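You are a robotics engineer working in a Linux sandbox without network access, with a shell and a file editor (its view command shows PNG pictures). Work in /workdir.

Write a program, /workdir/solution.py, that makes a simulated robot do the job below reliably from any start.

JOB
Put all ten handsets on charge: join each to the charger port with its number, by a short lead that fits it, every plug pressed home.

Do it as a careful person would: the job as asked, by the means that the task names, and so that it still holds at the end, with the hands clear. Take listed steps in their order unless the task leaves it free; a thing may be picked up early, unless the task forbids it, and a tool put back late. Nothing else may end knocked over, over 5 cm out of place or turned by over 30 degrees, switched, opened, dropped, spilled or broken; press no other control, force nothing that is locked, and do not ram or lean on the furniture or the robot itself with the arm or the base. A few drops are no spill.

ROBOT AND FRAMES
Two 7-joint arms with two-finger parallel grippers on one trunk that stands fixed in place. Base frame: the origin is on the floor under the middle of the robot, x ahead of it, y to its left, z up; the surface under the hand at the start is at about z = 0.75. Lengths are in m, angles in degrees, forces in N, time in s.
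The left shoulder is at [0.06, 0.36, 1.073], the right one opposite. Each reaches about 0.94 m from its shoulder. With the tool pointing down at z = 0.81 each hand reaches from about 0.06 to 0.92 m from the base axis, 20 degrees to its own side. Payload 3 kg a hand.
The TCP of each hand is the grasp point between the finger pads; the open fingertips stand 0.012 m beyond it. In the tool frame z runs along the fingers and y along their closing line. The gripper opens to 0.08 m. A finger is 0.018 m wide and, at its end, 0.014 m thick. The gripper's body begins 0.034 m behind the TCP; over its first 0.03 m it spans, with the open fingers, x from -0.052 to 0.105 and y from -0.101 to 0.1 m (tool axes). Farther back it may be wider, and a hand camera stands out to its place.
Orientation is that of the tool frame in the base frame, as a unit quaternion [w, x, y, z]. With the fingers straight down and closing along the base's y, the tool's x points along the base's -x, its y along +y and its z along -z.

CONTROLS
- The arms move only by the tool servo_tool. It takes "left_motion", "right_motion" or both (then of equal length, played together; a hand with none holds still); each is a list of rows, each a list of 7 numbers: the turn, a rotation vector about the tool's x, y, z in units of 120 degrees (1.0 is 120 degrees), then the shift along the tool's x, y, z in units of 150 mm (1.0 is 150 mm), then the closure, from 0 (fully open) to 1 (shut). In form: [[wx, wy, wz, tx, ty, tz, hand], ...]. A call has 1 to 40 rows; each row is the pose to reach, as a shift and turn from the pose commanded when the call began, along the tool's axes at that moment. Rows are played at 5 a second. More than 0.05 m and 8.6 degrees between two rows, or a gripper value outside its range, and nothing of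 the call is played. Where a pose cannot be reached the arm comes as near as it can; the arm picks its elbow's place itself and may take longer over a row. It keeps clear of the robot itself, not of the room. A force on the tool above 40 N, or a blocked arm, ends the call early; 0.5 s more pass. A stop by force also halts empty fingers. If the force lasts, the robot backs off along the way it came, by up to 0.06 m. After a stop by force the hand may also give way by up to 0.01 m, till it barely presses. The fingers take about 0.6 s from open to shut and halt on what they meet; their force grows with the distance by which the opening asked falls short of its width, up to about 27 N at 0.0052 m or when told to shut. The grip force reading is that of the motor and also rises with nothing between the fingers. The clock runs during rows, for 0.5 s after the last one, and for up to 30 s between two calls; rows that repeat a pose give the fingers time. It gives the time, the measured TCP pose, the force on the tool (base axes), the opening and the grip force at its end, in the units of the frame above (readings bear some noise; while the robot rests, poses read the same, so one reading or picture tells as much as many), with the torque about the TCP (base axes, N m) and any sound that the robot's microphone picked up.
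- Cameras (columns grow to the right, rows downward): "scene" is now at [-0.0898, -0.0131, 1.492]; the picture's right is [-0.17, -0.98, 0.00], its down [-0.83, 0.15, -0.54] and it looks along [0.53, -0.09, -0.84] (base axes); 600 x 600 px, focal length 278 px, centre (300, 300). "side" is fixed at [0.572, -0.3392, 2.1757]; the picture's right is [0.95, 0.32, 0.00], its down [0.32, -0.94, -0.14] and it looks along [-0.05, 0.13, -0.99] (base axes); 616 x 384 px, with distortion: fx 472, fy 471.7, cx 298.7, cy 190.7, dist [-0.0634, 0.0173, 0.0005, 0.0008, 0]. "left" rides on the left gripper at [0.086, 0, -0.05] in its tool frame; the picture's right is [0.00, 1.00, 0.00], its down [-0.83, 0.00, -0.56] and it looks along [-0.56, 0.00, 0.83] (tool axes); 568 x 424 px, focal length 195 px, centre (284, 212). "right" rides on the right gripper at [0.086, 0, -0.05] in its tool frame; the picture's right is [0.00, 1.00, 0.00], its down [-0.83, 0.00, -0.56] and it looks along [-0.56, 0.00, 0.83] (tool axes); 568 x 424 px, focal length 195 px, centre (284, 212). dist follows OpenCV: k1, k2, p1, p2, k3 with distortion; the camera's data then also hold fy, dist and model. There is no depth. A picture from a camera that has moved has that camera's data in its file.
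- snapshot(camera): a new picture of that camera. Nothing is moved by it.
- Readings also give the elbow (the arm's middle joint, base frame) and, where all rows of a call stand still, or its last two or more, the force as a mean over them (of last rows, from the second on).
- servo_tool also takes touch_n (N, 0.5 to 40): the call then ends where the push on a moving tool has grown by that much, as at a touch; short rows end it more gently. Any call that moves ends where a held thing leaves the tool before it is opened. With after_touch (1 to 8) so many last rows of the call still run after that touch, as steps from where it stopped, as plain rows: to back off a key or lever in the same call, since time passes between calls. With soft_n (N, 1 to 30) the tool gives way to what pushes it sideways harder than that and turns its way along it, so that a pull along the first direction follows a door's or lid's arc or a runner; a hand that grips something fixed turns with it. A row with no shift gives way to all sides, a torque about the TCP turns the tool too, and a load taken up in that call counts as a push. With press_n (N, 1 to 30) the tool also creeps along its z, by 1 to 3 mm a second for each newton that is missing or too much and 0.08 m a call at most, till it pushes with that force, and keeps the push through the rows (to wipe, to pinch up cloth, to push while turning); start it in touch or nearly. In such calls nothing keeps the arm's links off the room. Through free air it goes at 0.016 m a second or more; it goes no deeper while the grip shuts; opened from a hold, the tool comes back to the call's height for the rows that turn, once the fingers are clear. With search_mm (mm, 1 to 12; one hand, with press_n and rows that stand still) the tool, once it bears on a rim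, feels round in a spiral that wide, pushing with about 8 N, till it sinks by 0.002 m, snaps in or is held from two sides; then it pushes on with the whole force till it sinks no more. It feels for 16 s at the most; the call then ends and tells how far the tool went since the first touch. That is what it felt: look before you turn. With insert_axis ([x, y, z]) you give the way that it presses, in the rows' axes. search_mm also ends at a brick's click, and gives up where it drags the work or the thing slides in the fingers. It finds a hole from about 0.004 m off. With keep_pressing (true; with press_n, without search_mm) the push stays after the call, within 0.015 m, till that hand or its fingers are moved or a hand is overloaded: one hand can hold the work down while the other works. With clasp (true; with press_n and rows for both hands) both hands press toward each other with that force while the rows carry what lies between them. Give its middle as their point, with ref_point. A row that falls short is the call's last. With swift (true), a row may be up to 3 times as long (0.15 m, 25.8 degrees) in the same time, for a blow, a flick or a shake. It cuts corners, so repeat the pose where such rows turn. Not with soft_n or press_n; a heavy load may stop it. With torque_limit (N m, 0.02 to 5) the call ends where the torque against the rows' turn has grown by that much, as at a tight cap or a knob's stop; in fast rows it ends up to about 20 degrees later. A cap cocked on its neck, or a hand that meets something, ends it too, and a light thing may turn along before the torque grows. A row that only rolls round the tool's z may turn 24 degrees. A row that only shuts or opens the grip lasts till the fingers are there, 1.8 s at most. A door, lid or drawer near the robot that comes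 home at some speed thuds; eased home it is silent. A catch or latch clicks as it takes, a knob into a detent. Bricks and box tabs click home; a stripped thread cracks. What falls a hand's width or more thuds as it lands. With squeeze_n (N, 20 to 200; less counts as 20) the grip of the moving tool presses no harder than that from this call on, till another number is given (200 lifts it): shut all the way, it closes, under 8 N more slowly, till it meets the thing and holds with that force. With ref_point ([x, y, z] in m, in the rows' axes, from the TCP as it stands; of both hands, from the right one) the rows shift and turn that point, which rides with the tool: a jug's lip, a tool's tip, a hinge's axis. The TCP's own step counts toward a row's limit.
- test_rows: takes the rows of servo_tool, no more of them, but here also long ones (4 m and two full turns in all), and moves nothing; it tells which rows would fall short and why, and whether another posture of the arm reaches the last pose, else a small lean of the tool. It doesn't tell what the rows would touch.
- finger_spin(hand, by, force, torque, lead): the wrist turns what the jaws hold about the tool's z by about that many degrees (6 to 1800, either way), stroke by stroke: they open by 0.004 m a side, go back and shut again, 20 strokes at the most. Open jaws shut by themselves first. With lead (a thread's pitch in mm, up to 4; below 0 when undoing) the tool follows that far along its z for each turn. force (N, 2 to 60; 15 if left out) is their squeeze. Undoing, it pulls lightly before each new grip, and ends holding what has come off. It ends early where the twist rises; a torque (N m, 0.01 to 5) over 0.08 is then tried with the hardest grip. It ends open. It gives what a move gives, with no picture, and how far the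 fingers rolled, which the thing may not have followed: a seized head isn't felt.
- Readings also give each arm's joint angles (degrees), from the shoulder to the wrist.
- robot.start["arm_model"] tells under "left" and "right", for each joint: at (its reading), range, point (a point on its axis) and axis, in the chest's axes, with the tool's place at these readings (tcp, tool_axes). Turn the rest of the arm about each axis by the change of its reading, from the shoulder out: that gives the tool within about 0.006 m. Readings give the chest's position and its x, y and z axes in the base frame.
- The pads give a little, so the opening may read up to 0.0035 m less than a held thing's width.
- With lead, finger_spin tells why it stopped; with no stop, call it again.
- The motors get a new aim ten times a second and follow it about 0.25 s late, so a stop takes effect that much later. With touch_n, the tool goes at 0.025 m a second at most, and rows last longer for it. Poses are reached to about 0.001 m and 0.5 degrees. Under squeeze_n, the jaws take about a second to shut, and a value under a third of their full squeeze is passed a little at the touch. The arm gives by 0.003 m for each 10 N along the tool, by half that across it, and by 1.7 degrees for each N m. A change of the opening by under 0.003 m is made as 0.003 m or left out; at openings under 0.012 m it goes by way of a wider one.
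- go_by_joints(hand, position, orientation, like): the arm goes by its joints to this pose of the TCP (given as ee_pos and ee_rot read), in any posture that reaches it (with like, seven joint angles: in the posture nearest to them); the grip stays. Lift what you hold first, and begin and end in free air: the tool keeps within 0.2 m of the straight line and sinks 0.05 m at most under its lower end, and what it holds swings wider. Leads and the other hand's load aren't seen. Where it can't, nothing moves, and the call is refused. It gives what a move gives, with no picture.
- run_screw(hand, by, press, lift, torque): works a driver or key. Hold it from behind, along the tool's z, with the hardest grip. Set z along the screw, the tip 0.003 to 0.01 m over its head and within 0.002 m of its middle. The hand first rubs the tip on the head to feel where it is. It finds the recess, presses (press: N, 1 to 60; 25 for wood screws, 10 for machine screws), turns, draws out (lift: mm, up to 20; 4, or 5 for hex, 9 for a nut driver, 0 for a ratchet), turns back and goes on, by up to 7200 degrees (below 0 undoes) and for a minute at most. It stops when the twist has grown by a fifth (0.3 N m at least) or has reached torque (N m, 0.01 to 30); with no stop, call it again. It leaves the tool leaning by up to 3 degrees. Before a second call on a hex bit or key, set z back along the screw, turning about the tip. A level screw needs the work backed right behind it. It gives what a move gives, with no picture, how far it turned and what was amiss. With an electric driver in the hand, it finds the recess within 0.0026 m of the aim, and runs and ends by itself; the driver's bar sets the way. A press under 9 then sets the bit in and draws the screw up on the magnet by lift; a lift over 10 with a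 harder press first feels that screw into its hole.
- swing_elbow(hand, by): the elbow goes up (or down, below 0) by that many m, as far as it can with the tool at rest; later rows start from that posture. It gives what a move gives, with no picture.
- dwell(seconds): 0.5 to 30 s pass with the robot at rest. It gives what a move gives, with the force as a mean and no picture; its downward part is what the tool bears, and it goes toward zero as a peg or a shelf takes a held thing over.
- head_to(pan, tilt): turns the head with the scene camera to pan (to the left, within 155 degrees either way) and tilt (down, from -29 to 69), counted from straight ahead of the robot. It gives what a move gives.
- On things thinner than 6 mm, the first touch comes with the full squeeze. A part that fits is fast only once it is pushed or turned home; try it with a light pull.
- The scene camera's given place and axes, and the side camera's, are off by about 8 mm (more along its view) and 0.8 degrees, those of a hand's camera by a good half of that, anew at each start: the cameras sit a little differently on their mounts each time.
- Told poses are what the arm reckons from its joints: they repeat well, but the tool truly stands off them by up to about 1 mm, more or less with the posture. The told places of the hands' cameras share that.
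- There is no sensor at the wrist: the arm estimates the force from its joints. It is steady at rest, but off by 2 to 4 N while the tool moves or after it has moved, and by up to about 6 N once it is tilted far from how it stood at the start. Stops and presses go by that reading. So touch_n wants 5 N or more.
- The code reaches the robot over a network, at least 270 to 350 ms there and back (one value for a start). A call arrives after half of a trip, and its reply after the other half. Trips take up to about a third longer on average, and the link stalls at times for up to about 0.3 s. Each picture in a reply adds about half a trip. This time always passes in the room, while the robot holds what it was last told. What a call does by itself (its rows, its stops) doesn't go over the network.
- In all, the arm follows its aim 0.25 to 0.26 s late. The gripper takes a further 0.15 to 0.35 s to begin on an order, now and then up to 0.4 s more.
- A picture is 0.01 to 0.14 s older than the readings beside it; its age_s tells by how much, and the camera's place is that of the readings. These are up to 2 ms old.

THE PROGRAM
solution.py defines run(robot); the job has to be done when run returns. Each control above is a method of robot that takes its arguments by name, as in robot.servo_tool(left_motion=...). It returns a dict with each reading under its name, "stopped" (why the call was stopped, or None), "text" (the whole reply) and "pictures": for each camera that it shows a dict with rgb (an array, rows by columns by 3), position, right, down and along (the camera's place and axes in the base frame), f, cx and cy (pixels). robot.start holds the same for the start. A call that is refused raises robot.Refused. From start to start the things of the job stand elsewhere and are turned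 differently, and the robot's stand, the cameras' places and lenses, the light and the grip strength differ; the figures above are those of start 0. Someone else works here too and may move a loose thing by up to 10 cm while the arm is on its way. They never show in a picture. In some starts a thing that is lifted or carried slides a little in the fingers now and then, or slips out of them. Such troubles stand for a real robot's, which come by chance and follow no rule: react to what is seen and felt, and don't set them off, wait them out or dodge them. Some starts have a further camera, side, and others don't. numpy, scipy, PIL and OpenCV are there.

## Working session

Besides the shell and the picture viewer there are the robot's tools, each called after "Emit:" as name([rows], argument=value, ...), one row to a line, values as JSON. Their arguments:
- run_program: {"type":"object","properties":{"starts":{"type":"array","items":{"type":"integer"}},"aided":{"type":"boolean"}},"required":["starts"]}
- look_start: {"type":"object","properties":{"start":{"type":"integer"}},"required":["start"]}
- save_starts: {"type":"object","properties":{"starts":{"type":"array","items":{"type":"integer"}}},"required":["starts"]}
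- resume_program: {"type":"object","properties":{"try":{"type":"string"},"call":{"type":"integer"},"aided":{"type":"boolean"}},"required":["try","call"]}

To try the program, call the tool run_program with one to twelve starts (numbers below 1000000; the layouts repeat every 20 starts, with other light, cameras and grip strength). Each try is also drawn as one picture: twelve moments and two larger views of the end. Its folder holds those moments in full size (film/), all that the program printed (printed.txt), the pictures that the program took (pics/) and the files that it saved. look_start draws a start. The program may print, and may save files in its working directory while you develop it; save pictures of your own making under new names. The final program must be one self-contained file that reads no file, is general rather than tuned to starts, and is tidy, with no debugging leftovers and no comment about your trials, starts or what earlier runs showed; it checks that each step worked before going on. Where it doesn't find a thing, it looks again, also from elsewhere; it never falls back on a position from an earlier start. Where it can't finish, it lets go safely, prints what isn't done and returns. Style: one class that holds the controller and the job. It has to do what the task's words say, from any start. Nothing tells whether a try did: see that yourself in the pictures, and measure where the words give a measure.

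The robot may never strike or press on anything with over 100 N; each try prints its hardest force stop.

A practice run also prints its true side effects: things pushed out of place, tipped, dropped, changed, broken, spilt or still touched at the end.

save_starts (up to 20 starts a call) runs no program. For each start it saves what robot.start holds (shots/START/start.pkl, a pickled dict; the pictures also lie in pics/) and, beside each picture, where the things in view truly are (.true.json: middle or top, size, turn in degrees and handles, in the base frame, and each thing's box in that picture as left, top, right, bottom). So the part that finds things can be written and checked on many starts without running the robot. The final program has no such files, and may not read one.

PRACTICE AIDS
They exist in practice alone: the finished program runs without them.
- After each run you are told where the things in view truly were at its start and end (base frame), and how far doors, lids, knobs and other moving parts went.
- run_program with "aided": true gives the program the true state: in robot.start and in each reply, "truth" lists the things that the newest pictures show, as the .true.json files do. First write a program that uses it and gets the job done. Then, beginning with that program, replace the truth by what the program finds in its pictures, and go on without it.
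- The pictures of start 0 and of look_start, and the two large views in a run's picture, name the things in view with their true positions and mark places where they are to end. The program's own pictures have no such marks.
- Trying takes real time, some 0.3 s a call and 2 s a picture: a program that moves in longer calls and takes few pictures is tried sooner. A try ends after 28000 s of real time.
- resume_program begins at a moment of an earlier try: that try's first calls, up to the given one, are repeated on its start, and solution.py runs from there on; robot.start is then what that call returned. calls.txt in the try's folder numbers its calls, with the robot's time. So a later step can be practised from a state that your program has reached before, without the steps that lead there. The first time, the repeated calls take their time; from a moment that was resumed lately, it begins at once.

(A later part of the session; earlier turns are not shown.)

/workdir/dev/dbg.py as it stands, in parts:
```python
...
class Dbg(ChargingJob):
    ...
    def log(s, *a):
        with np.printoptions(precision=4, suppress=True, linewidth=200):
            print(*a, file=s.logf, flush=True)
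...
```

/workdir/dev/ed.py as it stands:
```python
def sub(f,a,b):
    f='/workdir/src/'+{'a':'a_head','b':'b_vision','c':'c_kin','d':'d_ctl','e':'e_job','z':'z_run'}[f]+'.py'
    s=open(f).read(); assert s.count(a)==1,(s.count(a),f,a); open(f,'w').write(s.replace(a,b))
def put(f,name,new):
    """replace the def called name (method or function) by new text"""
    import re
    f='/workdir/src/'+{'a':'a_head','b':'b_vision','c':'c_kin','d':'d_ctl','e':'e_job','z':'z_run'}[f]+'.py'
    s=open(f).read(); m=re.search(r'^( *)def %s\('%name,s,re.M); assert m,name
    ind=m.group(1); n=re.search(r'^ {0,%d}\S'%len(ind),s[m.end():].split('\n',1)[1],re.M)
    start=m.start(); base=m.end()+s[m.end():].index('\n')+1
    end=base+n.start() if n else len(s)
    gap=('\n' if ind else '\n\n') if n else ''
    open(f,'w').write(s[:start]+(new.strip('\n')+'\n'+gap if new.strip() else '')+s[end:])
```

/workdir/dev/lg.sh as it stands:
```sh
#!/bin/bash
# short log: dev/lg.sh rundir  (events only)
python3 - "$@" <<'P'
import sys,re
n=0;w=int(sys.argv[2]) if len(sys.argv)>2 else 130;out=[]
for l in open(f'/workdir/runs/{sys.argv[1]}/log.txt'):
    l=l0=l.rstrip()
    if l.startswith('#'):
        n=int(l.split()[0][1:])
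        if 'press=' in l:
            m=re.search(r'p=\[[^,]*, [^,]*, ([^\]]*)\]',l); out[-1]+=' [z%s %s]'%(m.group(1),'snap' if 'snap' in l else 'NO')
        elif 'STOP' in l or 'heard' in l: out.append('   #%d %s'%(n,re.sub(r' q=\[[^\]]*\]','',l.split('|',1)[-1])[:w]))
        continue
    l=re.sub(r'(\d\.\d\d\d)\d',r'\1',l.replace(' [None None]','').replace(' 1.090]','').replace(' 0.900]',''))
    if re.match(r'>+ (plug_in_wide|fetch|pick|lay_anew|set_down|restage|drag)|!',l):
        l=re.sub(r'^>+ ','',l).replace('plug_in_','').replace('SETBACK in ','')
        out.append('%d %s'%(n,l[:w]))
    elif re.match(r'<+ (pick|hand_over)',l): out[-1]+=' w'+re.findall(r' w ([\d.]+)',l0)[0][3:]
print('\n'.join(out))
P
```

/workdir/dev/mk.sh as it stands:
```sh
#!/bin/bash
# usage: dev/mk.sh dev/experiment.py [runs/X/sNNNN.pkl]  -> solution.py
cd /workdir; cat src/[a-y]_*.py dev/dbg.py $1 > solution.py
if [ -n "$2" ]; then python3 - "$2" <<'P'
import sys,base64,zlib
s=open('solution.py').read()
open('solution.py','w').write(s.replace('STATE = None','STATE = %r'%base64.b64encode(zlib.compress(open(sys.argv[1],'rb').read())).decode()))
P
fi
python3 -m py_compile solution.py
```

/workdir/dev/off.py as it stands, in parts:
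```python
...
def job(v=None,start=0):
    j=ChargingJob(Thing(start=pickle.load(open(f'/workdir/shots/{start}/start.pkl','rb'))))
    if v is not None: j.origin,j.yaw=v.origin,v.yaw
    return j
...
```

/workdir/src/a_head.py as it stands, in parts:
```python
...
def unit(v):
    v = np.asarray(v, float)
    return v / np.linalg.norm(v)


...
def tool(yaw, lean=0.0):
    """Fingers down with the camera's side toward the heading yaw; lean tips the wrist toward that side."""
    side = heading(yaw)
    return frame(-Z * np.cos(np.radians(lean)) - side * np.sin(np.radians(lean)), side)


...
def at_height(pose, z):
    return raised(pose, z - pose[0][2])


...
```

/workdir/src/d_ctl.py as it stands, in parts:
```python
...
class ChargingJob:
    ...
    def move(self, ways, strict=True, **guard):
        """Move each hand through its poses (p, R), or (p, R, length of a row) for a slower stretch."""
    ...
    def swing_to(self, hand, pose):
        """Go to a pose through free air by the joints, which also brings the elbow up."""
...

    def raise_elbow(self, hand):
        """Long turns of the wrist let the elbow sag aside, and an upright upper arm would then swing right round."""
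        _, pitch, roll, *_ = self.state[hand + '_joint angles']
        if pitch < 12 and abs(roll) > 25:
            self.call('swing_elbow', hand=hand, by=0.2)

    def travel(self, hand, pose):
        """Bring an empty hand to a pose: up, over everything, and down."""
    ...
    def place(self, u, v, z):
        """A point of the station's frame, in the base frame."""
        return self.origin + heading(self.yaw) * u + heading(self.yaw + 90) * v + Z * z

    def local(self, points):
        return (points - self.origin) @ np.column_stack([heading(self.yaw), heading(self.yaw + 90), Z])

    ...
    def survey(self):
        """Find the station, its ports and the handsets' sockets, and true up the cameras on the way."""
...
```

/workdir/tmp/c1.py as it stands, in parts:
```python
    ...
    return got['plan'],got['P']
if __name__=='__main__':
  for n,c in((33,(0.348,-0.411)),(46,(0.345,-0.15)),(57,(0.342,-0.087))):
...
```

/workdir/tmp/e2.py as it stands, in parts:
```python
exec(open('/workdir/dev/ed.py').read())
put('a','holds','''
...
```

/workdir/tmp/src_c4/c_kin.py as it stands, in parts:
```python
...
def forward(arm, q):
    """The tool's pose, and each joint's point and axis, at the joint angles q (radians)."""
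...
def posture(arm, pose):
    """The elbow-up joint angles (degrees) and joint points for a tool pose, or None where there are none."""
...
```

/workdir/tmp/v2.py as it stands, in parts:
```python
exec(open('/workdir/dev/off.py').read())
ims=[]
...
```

```bash
cd /workdir; for r in 3 5 12; do echo == $r; dev/lg.sh 019_start$r 80 | awk '{k=$0; sub(/^[0-9]+ /,"",k); if (seen[k]++<2 || k !~ /no loose|wide \[/) print}' | sed 's/STOP  [0-9]* (\(left\|right\) hand)/STOP/; s/ F=\[[^]]*\]//'; done
```

```text
== 3
26 wide [<slot 9>]
43 fetch [<b wide 0.88 (0.312,-0.348) 119 c45>]
62 pick [right <b wide 0.86 (0.300,-0.093) 263 c45> w152 w075 [z0.8028 snap]
89 pick [left <b black 0.84 (0.326,-0.199) 71 c44> w103 w105 [z0.8962 snap]
111 wide [<slot 10>]
121 pick [right <w wide 0.87 (0.316,-0.008) 239 c45> w152 w075 [z0.8001 snap]
150 pick [left <w white 0.81 (0.328,-0.229) 95 c45> w120 w123 [z0.9263 snap]
172 wide [<slot 7>]
190 fetch [<b wide 0.82 (0.457,-0.414) 73 c45>]
205 pick [right <b wide 0.82 (0.299,0.064) 263 c29> w152 w075 [z0.8026 snap]
232 pick [left <b black edge 0.87 (0.326,-0.135) 111 c31> w073 w073 [z0.8974 snap]
254 wide [<slot 8>]
264 pick [right <w wide 0.88 (0.364,0.118) 273 c45> w152
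   #274  p=[0.3662, 0.1141, 0.9026] w=0.0000 STOP: t
274 !!! wide stopped in row 7 (right hand): the held thing left the tool; the comman
279 wide [<slot 8>]
283 pick [right <w wide 0.86 (0.357,0.114) 275 c13> w152 w075 [z0.7998 snap]
309 pick [left <w white 0.85 (0.339,-0.090) 88 c44> w118 w120 [z0.9301 NO] [z0.9256 snap]
332 wide [<slot 5>]
348 fetch [<b wide 0.88 (0.605,0.010) 289 c45>]
372 fetch [<b wide 0.64 (0.612,-0.357) 59 c45>]
378 !!! look_closely the plug is not where it was seen
383 wide [<slot 5>]
390 fetch [<b wide 0.66 (0.609,-0.362) 59 c45>]
   #400  p=[0.3031, 0.1223, 0.772] w=0.0015 STOP: the
400 !!! fetch stopped in row 4 (right hand): the force on the tool changed by as muc
409 fetch [<b wide 0.87 (0.309,0.148) 78 c5>]
425 pick [right <b wide 0.74 (0.307,0.103) 273 c6> w152 w085 [z0.8059 NO] [z0.8005 snap]
452 lay_anew [<slot 5> -0.115]
457 !!! lay_anew the wide plug was not caught
457 set_down [left <slot 5>]
   #458  p=[0.2976, 0.0262, 0.7862] w=0.0075  heard: pop
   #459  p=[0.2977, 0.0259, 0.7848] w=0.0075 STOP: the
459 !!! set_down stopped in row 2 (left hand): the force on the tool changed by as m
468 lay_anew [<slot 5> -0.115]
473 !!! lay_anew the wide plug was not caught
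482 lay_anew [<slot 5> -0.115]
487 !!! lay_anew the wide plug was not caught
496 lay_anew [<slot 5> -0.115]
501 !!! lay_anew the wide plug was not caught
507 wide [<slot 6>]
517 pick [right <w wide 0.86 (0.284,0.216) 134 c45> w160
   #527  p=[0.3524, -0.0235, 1.0652] w=0.0160 STOP:
527 !!! wide stopped in row 30 (right hand): the arm was blocked (forearm on somethi
528 set_down [right <slot 6>]
   #529  p=[0.3509, -0.0111, 1.0761] w=0.0160 STOP: 
529 !!! set_down stopped in row 3 (right hand): the arm was blocked (forearm on some
   #530  p=[0.3507, -0.0107, 1.076] w=0.0260  heard: thud
   #531  p=[0.348, -0.0077, 1.0906] w=0.0260 STOP: t
532 wide [<slot 6>]
547 fetch [<w wide 0.87 (0.360,-0.418) 98 c45>]
   #554  p=[0.3643, -0.4341, 0.9128] w=0.0000 STOP: 
554 !!! fetch stopped in row 7 (right hand): the held thing left the tool; the comma
566 fetch [<w wide 0.87 (0.357,-0.409) 88 c45>]
580 pick [right <w wide 0.86 (0.295,-0.093) 297 c15> w152
   #587  p=[0.3187, -0.0766, 1.0815] w=0.0152 STOP:
587 !!! wide stopped in row 16 (right hand): the arm was blocked (forearm on somethi
588 set_down [right <slot 6>]
   #594  p=[0.3031, -0.1414, 1.0947] w=0.0262 STOP: 
598 pick [right <w wide 0.90 (0.299,-0.099) 279 c24> w152
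   #605  p=[0.3301, -0.0712, 1.0794] w=0.0152 STOP:
605 !!! wide stopped in row 17 (right hand): the arm was blocked (forearm on somethi
606 set_down [right <slot 6>]
   #607  p=[0.3308, -0.0701, 1.1009] w=0.0152 STOP: 
607 !!! set_down stopped in row 5 (right hand): the arm was blocked; the commanded p
   #608  p=[0.3316, -0.0705, 1.1012] w=0.0262  heard: thud
   #609  p=[0.3303, -0.0724, 1.1105] w=0.0262 STOP: 
620 fetch [<w wide 0.89 (0.281,0.057) 31 c4>]
   #629  p=[0.3256, 0.1188, 1.0028] w=0.0000 STOP: the 
629 !!! fetch stopped in row 3 (left hand): the held thing left the tool; the comman
648 pick [right <w wide 0.93 (0.538,-0.475) 115 c45> w152 w075 [z0.8012 snap]
675 pick [left <w white edge 0.83 (0.324,-0.098) 110 c30> w060 w060 [z0.9296 NO] [z0.9288 NO] [z0.9298 NO] [z0.9287 NO] [z0.9274 NO] [z0.9273 NO]
705 !!! press_home the plug did not go home
706 set_down [right <slot 6>]
== 5
26 wide [<slot 9>]
39 fetch [<b wide 0.86 (0.272,-0.430) 114 c45>]
59 pick [right <b wide 0.86 (0.294,-0.008) 228 c21> w152 w074 [z0.8009 snap]
85 pick [left <b black 0.78 (0.310,-0.157) 93 c26> w118 w118 [z0.8965 snap]
107 wide [<slot 10>]
117 pick [right <w wide 0.78 (0.286,0.104) 244 c45> w152 w070 [z0.8013 snap]
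145 pick [left <w white 0.90 (0.341,-0.166) 82 c44> w107 w111 [z0.9264 snap]
167 wide [<slot 7>]
185 fetch [<b wide 0.84 (0.458,-0.405) 111 c18>]
201 pick [right <b wide 0.88 (0.296,-0.016) 239 c25> w152 w070 [z0.8043 snap]
228 pick [left <b black edge 0.87 (0.324,-0.133) 111 c31> w070 w070 [z0.8968 snap]
250 wide [<slot 8>]
259 pick [right <w wide 0.82 (0.305,0.089) 269 c45> w152 w070 [z0.8005 snap]
287 pick [left <w white 0.82 (0.336,-0.091) 88 c44> w118 w118 [z0.9279 snap]
309 wide [<slot 5>]
316 fetch [<b wide 0.87 (0.625,0.026) 275 c45>]
319 !!! fetch the lead cannot be reached as it lies
324 wide [<slot 5>]
334 fetch [<b wide 0.85 (0.625,0.025) 275 c45>]
338 !!! fetch the lead cannot be reached as it lies
350 fetch [<b wide 0.86 (0.627,-0.301) 86 c45>]
353 !!! fetch the lead cannot be reached as it lies
365 fetch [<b wide 0.84 (0.627,-0.301) 85 c45>]
368 !!! fetch the lead cannot be reached as it lies
383 fetch [<b wide 0.85 (0.625,0.025) 275 c45>]
387 !!! fetch the lead cannot be reached as it lies
399 fetch [<b wide 0.85 (0.627,-0.301) 85 c45>]
402 !!! fetch the lead cannot be reached as it lies
408 wide [<slot 6>]
423 fetch [<w wide 0.83 (0.280,-0.346) 115 c45>]
442 pick [right <w wide 0.89 (0.300,-0.009) 260 c45> w152 w074 [z0.802 snap]
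470 pick [left <w white edge 0.88 (0.323,-0.088) 105 c41> w059 w059 [z0.928 snap]
493 wide [<slot 2>]
502 fetch [<b wide 0.86 (0.625,0.026) 275 c45>]
507 !!! fetch the lead cannot be reached as it lies
512 wide [<slot 2>]
522 fetch [<b wide 0.87 (0.625,0.026) 276 c45>]
526 !!! fetch the lead cannot be reached as it lies
538 fetch [<b wide 0.85 (0.627,-0.301) 85 c45>]
541 !!! fetch the lead cannot be reached as it lies
553 fetch [<b wide 0.85 (0.627,-0.301) 85 c45>]
556 !!! fetch the lead cannot be reached as it lies
571 fetch [<b wide 0.86 (0.625,0.025) 275 c45>]
575 !!! fetch the lead cannot be reached as it lies
587 fetch [<b wide 0.86 (0.627,-0.301) 86 c45>]
590 !!! fetch the lead cannot be reached as it lies
== 12
27 wide [<slot 9>]
39 fetch [<b wide 0.79 (0.367,-0.346) 97 c45>]
58 pick [right <b wide 0.84 (0.396,-0.130) 236 c23> w150 w073 [z0.8024 snap]
84 pick [left <b black 0.86 (0.411,-0.151) 94 c45> w100 w100 [z0.8979 snap]
106 wide [<slot 10>]
109 pick [right <w wide 0.85 (0.387,0.023) 267 c45> w148 w071 [z0.8 snap]
133 pick [left <w white 0.89 (0.440,-0.145) 90 c44> w111 w111 [z0.9291 NO] [z0.925 snap]
156 wide [<slot 7>]
172 fetch [<b wide 0.76 (0.551,-0.451) 105 c28>]
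185 pick [right <b wide 0.82 (0.420,-0.163) 302 c21> w151 w071 [z0.8002 snap]
211 pick [left <b black 0.84 (0.421,-0.110) 98 c40> w117 w122 [z0.9009 NO] [z0.8956 snap]
235 wide [<slot 8>]
244 pick [right <w wide 0.81 (0.486,0.156) 253 c5> w151 w071 [z0.7996 snap]
271 pick [left <w white 0.90 (0.440,-0.094) 87 c44> w109 w111 [z0.9302 NO] [z0.9262 snap]
294 wide [<slot 5>]
300 fetch [<b wide 0.89 (0.619,0.180) 263 c45>]
318 pick [right <b wide 0.66 (0.345,0.080) 204 c37> w150 w078 [z0.8002 snap]
345 pick [left <b black edge 0.76 (0.427,-0.065) 113 c31> w071 w071 [z0.8958 snap]
368 wide [<slot 6>]
377 pick [right <w wide 0.85 (0.469,-0.455) 69 c45> w150 w071 [z0.8072 NO] [z0.803 snap]
409 pick [left <w white 0.88 (0.410,-0.037) 81 c45> w111 w111 [z0.9285 NO] [z0.9244 snap]
433 wide [<slot 2>]
473 !!! choose_plug no loose black lead was found
478 wide [<slot 2>]
519 !!! choose_plug no loose black lead was found
703 wide [<slot 4>]
710 fetch [<w wide 0.91 (0.651,-0.454) 57 c21>]
724 pick [right <w wide 0.83 (0.399,0.069) 267 c25> w150 w071 [z0.8008 snap]
751 pick [left <w white edge 0.91 (0.435,-0.020) 107 c40> w058 w058 [z0.9254 snap]
774 wide [<slot 3>]
786 fetch [<w wide 0.86 (0.714,0.133) 238 c30>]
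801 pick [right <w wide 0.80 (0.397,0.110) 251 c16> w150
   #814  p=[0.4251, -0.0435, 1.0778] w=0.0320 STOP: 
814 !!! hand_over stopped in row 5 (right hand): the arm was blocked; the commanded 
   #816  p=[0.4245, -0.0482, 1.084] w=0.0260 STOP: 
817 set_down [left <slot 3>]
   #824  p=[0.36, 0.4, 1.4001] w=0.0262  heard: thud, thud, thud, thu
824 wide [<slot 3>]
861 !!! choose_plug no loose white lead was found
908 !!! choose_plug no loose white lead was found
```

```bash
cd /workdir; f(){ grep -E "^#($2) " runs/$1/log.txt | sed -E 's/ F=\[[^]]*\]//; s/ r=[0-9]*//; s/out of reach, approached as far as the arm can//; s/, /,/g' | cut -c1-${3:-190}; }; f 019_start3 "51[89]|52[0-9]|58[0-7]"; echo; f 019_start12 "80[1-9]|81[0-9]"; grep -h "swing" runs/019_*/log.txt | wc -l;  grep -h "swing" runs/019_start12/log.txt | sed -E 's/ F=\[[^]]*\]//' | head -5
```

```text
#518 t=1254.2 servo left_=3 | p=[0.4258,0.1271,1.0596] w=0.0320 q=[-10,-10,37,127,15,80,20] 
#519 t=1257.0 go_by hand=left | p=[0.3597,0.4002,1.3999] w=0.0320 q=[-6,-34,0,101,0,113,-57] 
#520 t=1261.9 servo right=16 | p=[0.2794,0.2161,1.06] w=0.0323 q=[-45,-48,94,101,48,80,73] 
#521 t=1263.8 swing hand=right by=0.2 | p=[0.2798,0.2161,1.0603] w=0.0323 q=[-65,-19,129,104,16,65,92]  right hand : row 1
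#522 t=1266.4 servo right=5 | p=[0.283,0.2187,0.8384] w=0.0323 q=[-75,-39,142,110,34,43,81] 
#523 t=1266.4 snaps camer=right 
#524 t=1269.2 servo right=4 | p=[0.2831,0.2181,0.7824] w=0.0283 q=[-76,-46,144,108,41,40,76] 
#525 t=1271.6 servo touch=14 right=7 | p=[0.2829,0.219,0.7635] w=0.0283 q=[-77,-48,145,107,43,39,75] 
#526 t=1273.0 servo right=1 | p=[0.283,0.2189,0.7636] w=0.0160 q=[-77,-48,145,107,43,39,74] 
#527 t=1280.0 servo right=30 | p=[0.3524,-0.0235,1.0652] w=0.0160 q=[-76,56,111,157,-43,25,-12] STOP  30 (right hand): the arm was blocked (forearm on something outside)
#528 t=1282.1 servo left_=1 | p=[0.3598,0.3997,1.3999] w=0.0260 q=[-6,-34,0,101,0,113,-57] 
#529 t=1284.3 servo right=22 | p=[0.3509,-0.0111,1.0761] w=0.0160 q=[-74,55,112,155,-42,26,-11] STOP  3 (right hand): the arm was blocked (forearm on something outside)
#580 t=1407.5 snaps camer=right 
#581 t=1414.7 servo right=19 | p=[0.296,-0.0961,1.0594] w=0.0323 q=[-71,58,128,150,-43,78,-32] 
#582 t=1416.7 servo right=5 | p=[0.2964,-0.0952,0.8387] w=0.0323 q=[-50,39,84,158,-70,42,-22] 
#583 t=1416.7 snaps camer=right 
#584 t=1419.5 servo right=4 | p=[0.2991,-0.0965,0.7821] w=0.0253 q=[-36,42,66,154,-82,38,-18] 
#585 t=1421.6 servo touch=14 right=6 | p=[0.3005,-0.096,0.7636] w=0.0253 q=[-32,44,61,152,-86,38,-15] 
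#586 t=1422.8 servo right=1 | p=[0.3006,-0.096,0.7636] w=0.0152 q=[-32,44,61,152,-86,38,-15] 
#587 t=1427.0 servo right=20 | p=[0.3187,-0.0766,1.0815] w=0.0152 q=[-75,61,126,151,-43,66,-30] STOP  16 (right hand): the arm was blocked (forearm on something outside)

#801 t=1915.5 snaps camer=right 
#802 t=1922.3 servo right=13 | p=[0.3963,0.1086,1.0597] w=0.0320 q=[-16,19,76,113,-21,64,-2] 
#803 t=1924.1 servo right=5 | p=[0.3967,0.1079,0.8391] w=0.0320 q=[5,39,50,119,-45,44,12] 
#804 t=1924.1 snaps camer=right 
#805 t=1926.8 servo right=4 | p=[0.3955,0.1099,0.7825] w=0.0250 q=[10,45,43,116,-50,39,17] 
#806 t=1929.0 servo touch=14 right=7 | p=[0.3967,0.1097,0.763] w=0.0250 q=[11,48,42,115,-53,38,18] 
#807 t=1930.3 servo right=1 | p=[0.3968,0.1096,0.7631] w=0.0150 q=[11,48,42,115,-53,38,18] 
#808 t=1935.1 servo right=19 | p=[0.4302,-0.0081,1.0658] w=0.0150 q=[-67,50,103,147,-30,22,-35] 
#809 t=1939.8 go_by hand=left | p=[0.3894,0.0797,1.1406] w=0.0318 q=[30,-22,-7,138,48,75,-183] 
#810 t=1942.4 servo left_=9 | p=[0.4346,0.0243,1.0856] w=0.0318 q=[32,-7,-5,131,53,68,-188] 
#811 t=1943.9 servo touch=10 left_=3 | p=[0.434,0.0154,1.0774] w=0.0318 q=[33,-6,-4,131,54,67,-188] 
#812 t=1945.5 servo left_=1 | p=[0.4339,0.0157,1.0772] w=0.0071 q=[33,-6,-4,131,54,67,-188] 
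#813 t=1947.0 servo right=1 | p=[0.4303,-0.008,1.0657] w=0.0320 q=[-67,50,103,147,-30,22,-35] 
#814 t=1950.1 servo right=6 | p=[0.4251,-0.0435,1.0778] w=0.0320 q=[-77,52,109,150,-25,26,-41] STOP  5 (right hand): the arm was blocked
#815 t=1951.4 servo right=1 | p=[0.4251,-0.0436,1.0778] w=0.0260 q=[-77,52,109,150,-25,26,-41] 
#816 t=1952.6 servo right=5 | p=[0.4245,-0.0482,1.084] w=0.0260 q=[-78,53,110,150,-25,28,-41] STOP  2 (right hand): the arm was blocked (forearm on something outside)
#817 t=1957.6 go_by hand=right | p=[0.3597,-0.4,1.4002] w=0.0260 q=[-5,-34,-1,101,-1,113,-56] 
#818 t=1963.9 servo left_=27 | p=[0.4229,0.0752,1.065] w=0.0071 q=[8,-24,30,146,14,41,0] 
#819 t=1968.0 servo left_=15 | p=[0.3926,-0.1131,0.8048] w=0.0071 q=[-83,-37,143,127,12,15,56] 
248
#34 t=64.2 r=46 swing hand=right by=0.2 | p=[0.4955, -0.0556, 1.06] w=0.0323 q=[1, 9, 32, 108, 6, 81, 32]  right hand out of reach, approached as far as the arm can: row 1
#56 t=124.5 r=97 swing hand=right by=0.2 | p=[0.4944, -0.0541, 1.0613] w=0.0323 q=[-1, 9, 34, 108, 6, 81, 32]  right hand out of reach, approached as far as the arm can: row 1
#60 t=134.7 r=106 swing hand=right by=0.2 | p=[0.3948, -0.1309, 1.0598] w=0.0323 q=[13, -26, 20, 145, 10, 60, -29]  right hand out of reach, approached as far as the arm can: row 1
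#75 t=166.7 r=142 swing hand=left by=0.2 | p=[0.438, -0.1273, 1.0535] w=0.0071 q=[21, 10, 36, 114, -29, 50, 74]  left hand out of reach, approached as far as the arm can: row 1
#202 t=501.5 r=743 swing hand=left by=0.2 | p=[0.4361, -0.0517, 1.0537] w=0.0071 q=[23, -3, 28, 128, -21, 44, 65]  left hand out of reach, approached as far as the arm can: row 1
```

```bash
cd /workdir; cat > tmp/sw.py <<'P'
exec(open('/workdir/dev/off.py').read())
import re
def swivel(arm,q):
    p,R,pts,ax=forward(arm,np.radians(q)); s,e,w=pts[1],pts[3],pts[5]
    n=unit(w-s); up=unit(Z-n*n[2]); out=np.cross(up,n)*arm.side; d=e-s
    return np.degrees(np.arctan2(d@out,d@up)),e
def seq(r):
    j=job(None,int(r.split('start')[1])%20); S={'left':[],'right':[]}
    for l in open(f'/workdir/runs/{r}/log.txt'):
        m=re.match(r'#(\d+) t=\S+ r=\d+ (\w+) (.*?)\| p=(\[.*?\]).*?q=(\[.*?\])',l)
        if m and l.count('| p=')==1:
            h='left' if 'left' in m.group(3) else 'right'; q=eval(m.group(5)); sw,e=swivel(j.arms[h],q)
            S[h].append(Thing(n=int(m.group(1)),call=m.group(2),args=m.group(3),p=np.array(eval(m.group(4))),q=q,sw=sw,e=e))
    return S
if __name__=='__main__':
    rows=[]
    for r in sys.argv[1:]:
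        S=seq(r)['right']
        for a,b in zip(S,S[1:]):
            if b.call=='servo' and b.p[2]-a.p[2]>0.12 and a.q[1]>0 and a.p[2]<0.8: rows.append((round(a.sw),r[-3:],b.n,a.p[:2].round(2).tolist(),a.q,b.p.round(2).tolist(),b.q,round(b.sw),round(b.e[1],2)))
    for x in sorted(rows): print(str(x).replace(', ',','))
P
python3 tmp/sw.py 019_start1 019_start3 019_start12 | cut -c1-170
```

```text
(-2,'rt3',197,[0.45,-0.43],[-3,20,-5,148,61,19,-140],[0.33,0.12,1.07],[42,6,21,111,-7,72,-163],2,np.float64(-0.26))
(-2,'t12',717,[0.62,-0.5],[-9,36,-4,118,6,26,105],[0.43,0.08,1.07],[34,5,16,113,-2,63,16],1,np.float64(-0.28))
(-1,'t12',179,[0.56,-0.5],[-14,30,-1,130,1,20,59],[0.43,0.08,1.06],[32,6,19,113,-2,62,-34],2,np.float64(-0.28))
(1,'rt1',198,[0.41,-0.48],[-26,18,4,158,-13,4,102],[0.33,0.05,1.07],[30,-9,26,129,5,59,6],-4,np.float64(-0.32))
(1,'rt3',70,[0.3,-0.09],[38,18,4,159,-23,3,-18],[0.33,-0.01,1.07],[54,-28,-5,156,62,30,-92],3,np.float64(-0.43))
(1,'rt3',554,[0.36,-0.43],[-24,15,5,156,48,32,15],[0.36,-0.43,0.91],[-25,-15,1,160,29,54,35],0,np.float64(-0.36))
(1,'t12',388,[0.47,-0.46],[-17,21,3,150,-6,8,102],[0.44,-0.11,1.07],[33,-21,-7,147,41,46,-47],3,np.float64(-0.39))
(2,'rt3',655,[0.54,-0.47],[-19,27,4,137,-6,16,55],[0.33,-0.01,1.07],[55,-28,-6,157,61,29,-91],3,np.float64(-0.43))
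(2,'t12',183,[0.4,-0.12],[26,21,6,150,-13,10,-40],[0.49,-0.05,1.06],[16,8,17,108,8,81,30],3,np.float64(-0.3))
(2,'t12',192,[0.42,-0.17],[22,21,4,152,-9,8,-87],[0.43,-0.01,1.07],[34,-14,3,142,64,40,-100],-1,np.float64(-0.35))
(3,'rt1',233,[0.25,0.02],[53,22,7,149,-14,10,-187],[0.32,0.18,1.06],[41,10,24,108,-4,63,-40],4,np.float64(-0.25))
(3,'rt1',253,[0.3,-0.02],[44,22,8,150,-19,9,-10],[0.33,-0.01,1.06],[60,-28,-11,157,59,27,-90],6,np.float64(-0.43))
(4,'rt1',71,[0.3,-0.06],[34,20,11,155,-31,6,4],[0.36,-0.04,1.07],[46,-28,-5,156,60,34,-95],3,np.float64(-0.42))
(4,'t12',66,[0.39,-0.13],[19,21,10,151,-24,8,-4],[0.43,-0.01,1.07],[33,-13,4,142,64,40,-100],-1,np.float64(-0.35))
(5,'rt3',131,[0.32,-0.01],[35,24,13,146,-28,12,16],[0.33,-0.01,1.06],[52,-27,-3,156,63,30,-92],2,np.float64(-0.42))
(5,'rt3',573,[0.36,-0.42],[-38,15,19,159,54,27,18],[0.34,-0.02,1.07],[-4,-26,56,134,8,66,-16],-24,np.float64(-0.29))
(6,'rt1',203,[0.3,0.0],[37,23,14,146,-28,12,-8],[0.4,-0.05,1.06],[11,-6,25,125,15,78,31],-3,np.float64(-0.32))
(6,'t12',116,[0.39,0.02],[34,29,13,134,-21,18,-24],[0.43,-0.01,1.06],[33,-13,4,142,64,40,-100],-1,np.float64(-0.35))
(8,'rt3',213,[0.3,0.06],[40,28,16,137,-26,17,-2],[0.33,-0.01,1.06],[49,-27,0,156,64,31,-92],0,np.float64(-0.41))
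(9,'t12',731,[0.4,0.07],[34,34,15,125,-21,24,-21],[0.43,-0.01,1.06],[29,-13,8,142,65,40,-101],-2,np.float64(-0.35))
(10,'t12',722,[0.4,0.12],[37,38,16,116,-20,29,-17],[0.5,-0.05,1.06],[18,8,14,108,9,81,30],2,np.float64(-0.3))
(11,'rt3',202,[0.3,0.08],[41,33,20,123,-26,42,-184],[0.36,0.0,1.06],[22,-6,25,124,8,74,-61],-3,np.float64(-0.31))
(11,'rt3',397,[0.57,-0.43],[-32,31,21,133,15,16,82],[0.33,0.02,1.07],[3,-21,51,132,10,63,2],-18,np.float64(-0.3))
(14,'rt3',433,[0.31,0.1],[32,34,25,129,-36,24,-6],[0.36,-0.04,1.07],[28,-28,12,155,68,42,-99],-6,np.float64(-0.38))
(15,'rt1',315,[0.33,0.1],[30,36,26,126,-37,26,-10],[0.36,-0.04,1.07],[25,-29,14,155,69,43,-100],-8,np.float64(-0.38))
(15,'t12',326,[0.34,0.08],[27,34,27,129,-37,25,58],[0.43,-0.01,1.07],[24,-14,13,142,66,41,-102],-3,np.float64(-0.34))
(16,'rt3',605,[0.3,-0.1],[-7,25,38,154,-70,16,-1],[0.33,-0.07,1.08],[-84,54,129,154,-34,52,-24],47,np.float64(-0.58))
(17,'rt3',274,[0.37,0.11],[28,39,27,120,-35,28,-13],[0.37,0.11,0.9],[18,21,40,124,-20,41,-23],13,np.float64(-0.26))
(17,'t12',799,[0.4,0.12],[22,41,26,121,-58,12,31],[0.5,-0.05,1.06],[-27,17,64,108,-3,81,39],16,np.float64(-0.35))
(18,'rt1',131,[0.28,0.15],[35,39,28,121,-37,29,-25],[0.36,-0.04,1.07],[24,-29,15,155,69,43,-100],-8,np.float64(-0.37))
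(18,'rt1',691,[0.3,0.11],[27,36,31,128,-42,26,18],[0.36,-0.04,1.07],[24,-29,16,155,70,43,-100],-9,np.float64(-0.37))
(19,'rt3',418,[0.31,0.13],[27,39,31,124,-77,23,-94],[0.33,0.32,1.06],[58,56,36,38,-37,104,-33],31,np.float64(-0.08))
(20,'rt3',291,[0.36,0.11],[24,40,31,121,-41,30,-10],[0.36,-0.04,1.06],[17,-30,21,155,72,47,-102],-12,np.float64(-0.36))
(20,'t12',253,[0.49,0.15],[27,51,26,96,-31,41,-6],[0.43,-0.01,1.06],[4,-16,31,142,70,46,-104],-9,np.float64(-0.32))
(21,'t12',795,[0.72,0.14],[28,75,21,49,-33,46,34],[0.43,0.32,1.06],[30,43,45,74,-32,60,11],30,np.float64(-0.18))
(22,'rt3',422,[0.3,0.12],[30,42,34,114,-38,51,5],[0.4,-0.05,1.06],[3,-7,33,125,16,78,30],-4,np.float64(-0.31))
(26,'rt3',578,[0.3,-0.08],[1,34,51,142,-65,57,-3],[0.4,-0.05,1.06],[-69,18,111,125,-3,76,47],19,np.float64(-0.4))
(30,'t12',808,[0.4,0.11],[11,48,42,115,-53,38,18],[0.43,-0.01,1.07],[-67,50,103,147,-30,22,-35],50,np.float64(-0.54))
(40,'rt3',587,[0.3,-0.1],[-32,44,61,152,-86,38,-15],[0.32,-0.08,1.08],[-75,61,126,151,-43,66,-30],57,np.float64(-0.59))
```

```bash
cd /workdir; cat > tmp/e3.py <<'P'
exec(open('/workdir/dev/ed.py').read())
put('d','raise_elbow','''
    def raise_elbow(self, hand):
        """Long turns of the wrist let the elbow sag aside; on the next way down or up it would swing right round."""
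        found = posture(self.arms[hand], self.pose(hand))
        if found and found[0][1] < 20 and abs(self.state[hand + '_joint angles'][2] - found[0][2]) > 20:
            self.swing_to(hand, self.pose(hand))
''')
P
python3 tmp/e3.py
cat > dev/x2.py <<'P'

def run(robot):
    j = Dbg(robot)
    j.survey()
    out = []
    for v, u, yaw, way in ((-0.3, 0.12, 270, X), (-0.36, 0.05, 180, -Y)):
        j.travel('right', (j.place(u, v, 0.87), tool(yaw)))
        p, R = j.pose('right')
        try: j.move({'right': [(p + way * 0.1, R, 0.0026)]}, touch_n=7)
        except Setback: pass
        out.append((j.local(j.pose('right')[0]).round(4).tolist(), j.state['right_force']))
        j.move({'right': [(p, R)]})
    for hand, pose in (('right', (np.array([0.28, 0.216, 1.06]), tool(134))), ('right', (np.array([0.3, -0.09, 1.06]), tool(270))), ('left', (np.array([0.33, 0.0, 1.06]), tool(0))), ('left', (np.array([0.33, 0.0, 1.06]), tool(180, 20)))):
        j.travel(hand, pose); j.move({hand: [at_height(pose, 0.82)]}); j.move({hand: [pose]})
    print(j.origin.round(3), out)
P
dev/mk.sh dev/x2.py
```

```text
(no output)
```

Emit:
run_program(starts=[1,12], aided=true)

```text
start 1: the program ran to its end; ended at 118 s after 52 calls; force stops 0; side effects: none; picture: runs/020_start1/film.png
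truly, at the start (base frame, m): short white lead middle [0.577, 0.189, 0.753]; wide white plug middle [0.587, 0.1, 0.754], turned -139.0 degrees; narrow white plug middle [0.626, 0.114, 0.753], turned -115.0 degrees; short black lead middle [0.304, -0.416, 0.755]; wide black plug middle [0.291, -0.324, 0.754], turned 75.0 degrees; round-pin black plug middle [0.332, -0.335, 0.754], turned -113.0 degrees; short white lead middle [0.553, 0.194, 0.754]; wide white plug middle [0.492, 0.127, 0.754], turned -133.0 degrees; narrow white plug middle [0.527, 0.111, 0.754], turned -121.0 degrees; short white lead middle [0.256, 0.25, 0.752]; wide white plug middle [0.276, 0.163, 0.754], turned -64.0 degrees; narrow white plug middle [0.314, 0.182, 0.753], turned 148.0 degrees; short black lead middle [0.65, -0.512, 0.752]; wide black plug middle [0.629, -0.424, 0.754], turned 90.0 degrees; round-pin black plug middle [0.671, -0.424, 0.754], turned -105.0 degrees; short white lead middle [0.506, -0.582, 0.752]
truly, at the end (base frame, m): short white lead middle [0.577, 0.189, 0.753]; wide white plug middle [0.587, 0.1, 0.754], turned -139.0 degrees; narrow white plug middle [0.626, 0.114, 0.753], turned -115.0 degrees; short black lead middle [0.304, -0.416, 0.755]; wide black plug middle [0.291, -0.324, 0.754], turned 75.0 degrees; round-pin black plug middle [0.332, -0.335, 0.754], turned -113.0 degrees; short white lead middle [0.553, 0.194, 0.754]; wide white plug middle [0.492, 0.127, 0.754], turned -133.0 degrees; narrow white plug middle [0.527, 0.111, 0.754], turned -121.0 degrees; short white lead middle [0.256, 0.25, 0.752]; wide white plug middle [0.276, 0.163, 0.754], turned -64.0 degrees; narrow white plug middle [0.314, 0.182, 0.753], turned 148.0 degrees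; short black lead middle [0.65, -0.512, 0.752]; wide black plug middle [0.629, -0.424, 0.754], turned 90.0 degrees; round-pin black plug middle [0.671, -0.424, 0.754], turned -105.0 degrees; short white lead middle [0.506, -0.582, 0.752]
[ 0.432 -0.153  0.   ] [([0.1675, -0.3001, 0.8691], [-1.4, -1.1, 1.6]), ([0.0494, -0.4066, 0.8702], [-0.3, 2.0, 0.2])]

start 12: the program ran to its end; ended at 119 s after 53 calls; force stops 0; side effects: none; picture: runs/020_start12/film.png
truly, at the start (base frame, m): short white lead middle [0.77, 0.212, 0.752]; wide white plug middle [0.72, 0.143, 0.754], turned -118.0 degrees; narrow white plug middle [0.755, 0.121, 0.753], turned 57.0 degrees; short black lead middle [0.4, -0.438, 0.752]; wide black plug middle [0.367, -0.354, 0.754], turned 98.0 degrees; round-pin black plug middle [0.409, -0.348, 0.754], turned -97.0 degrees; short white lead middle [0.623, 0.212, 0.753]; wide white plug middle [0.615, 0.122, 0.754], turned -140.0 degrees; narrow white plug middle [0.657, 0.13, 0.753], turned 140.0 degrees; short white lead middle [0.413, 0.122, 0.752]; wide white plug middle [0.389, 0.035, 0.754], turned -92.0 degrees; narrow white plug middle [0.431, 0.035, 0.753], turned 91.0 degrees; short black lead middle [0.759, -0.523, 0.752]; wide black plug middle [0.72, -0.442, 0.754], turned 102.0 degrees; round-pin black plug middle [0.761, -0.433, 0.754], turned -92.0 degrees; short white lead middle [0.61, -0.549, 0.754]
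truly, at the end (base frame, m): short white lead middle [0.77, 0.212, 0.752]; wide white plug middle [0.72, 0.143, 0.754], turned -118.0 degrees; narrow white plug middle [0.755, 0.121, 0.753], turned 57.0 degrees; short black lead middle [0.4, -0.438, 0.752]; wide black plug middle [0.367, -0.354, 0.754], turned 98.0 degrees; round-pin black plug middle [0.409, -0.348, 0.754], turned -97.0 degrees; short white lead middle [0.623, 0.212, 0.753]; wide white plug middle [0.615, 0.122, 0.754], turned -140.0 degrees; narrow white plug middle [0.657, 0.13, 0.753], turned 140.0 degrees; short white lead middle [0.413, 0.122, 0.752]; wide white plug middle [0.389, 0.035, 0.754], turned -92.0 degrees; narrow white plug middle [0.431, 0.035, 0.753], turned 91.0 degrees; short black lead middle [0.759, -0.523, 0.752]; wide black plug middle [0.72, -0.442, 0.754], turned 102.0 degrees; round-pin black plug middle [0.761, -0.433, 0.754], turned -92.0 degrees; short white lead middle [0.61, -0.549, 0.754]
[ 0.531 -0.154  0.   ] [([0.1679, -0.3005, 0.8696], [1.1, 0.0, -0.2]), ([0.0492, -0.406, 0.8692], [0.7, 1.3, 0.1])]
```

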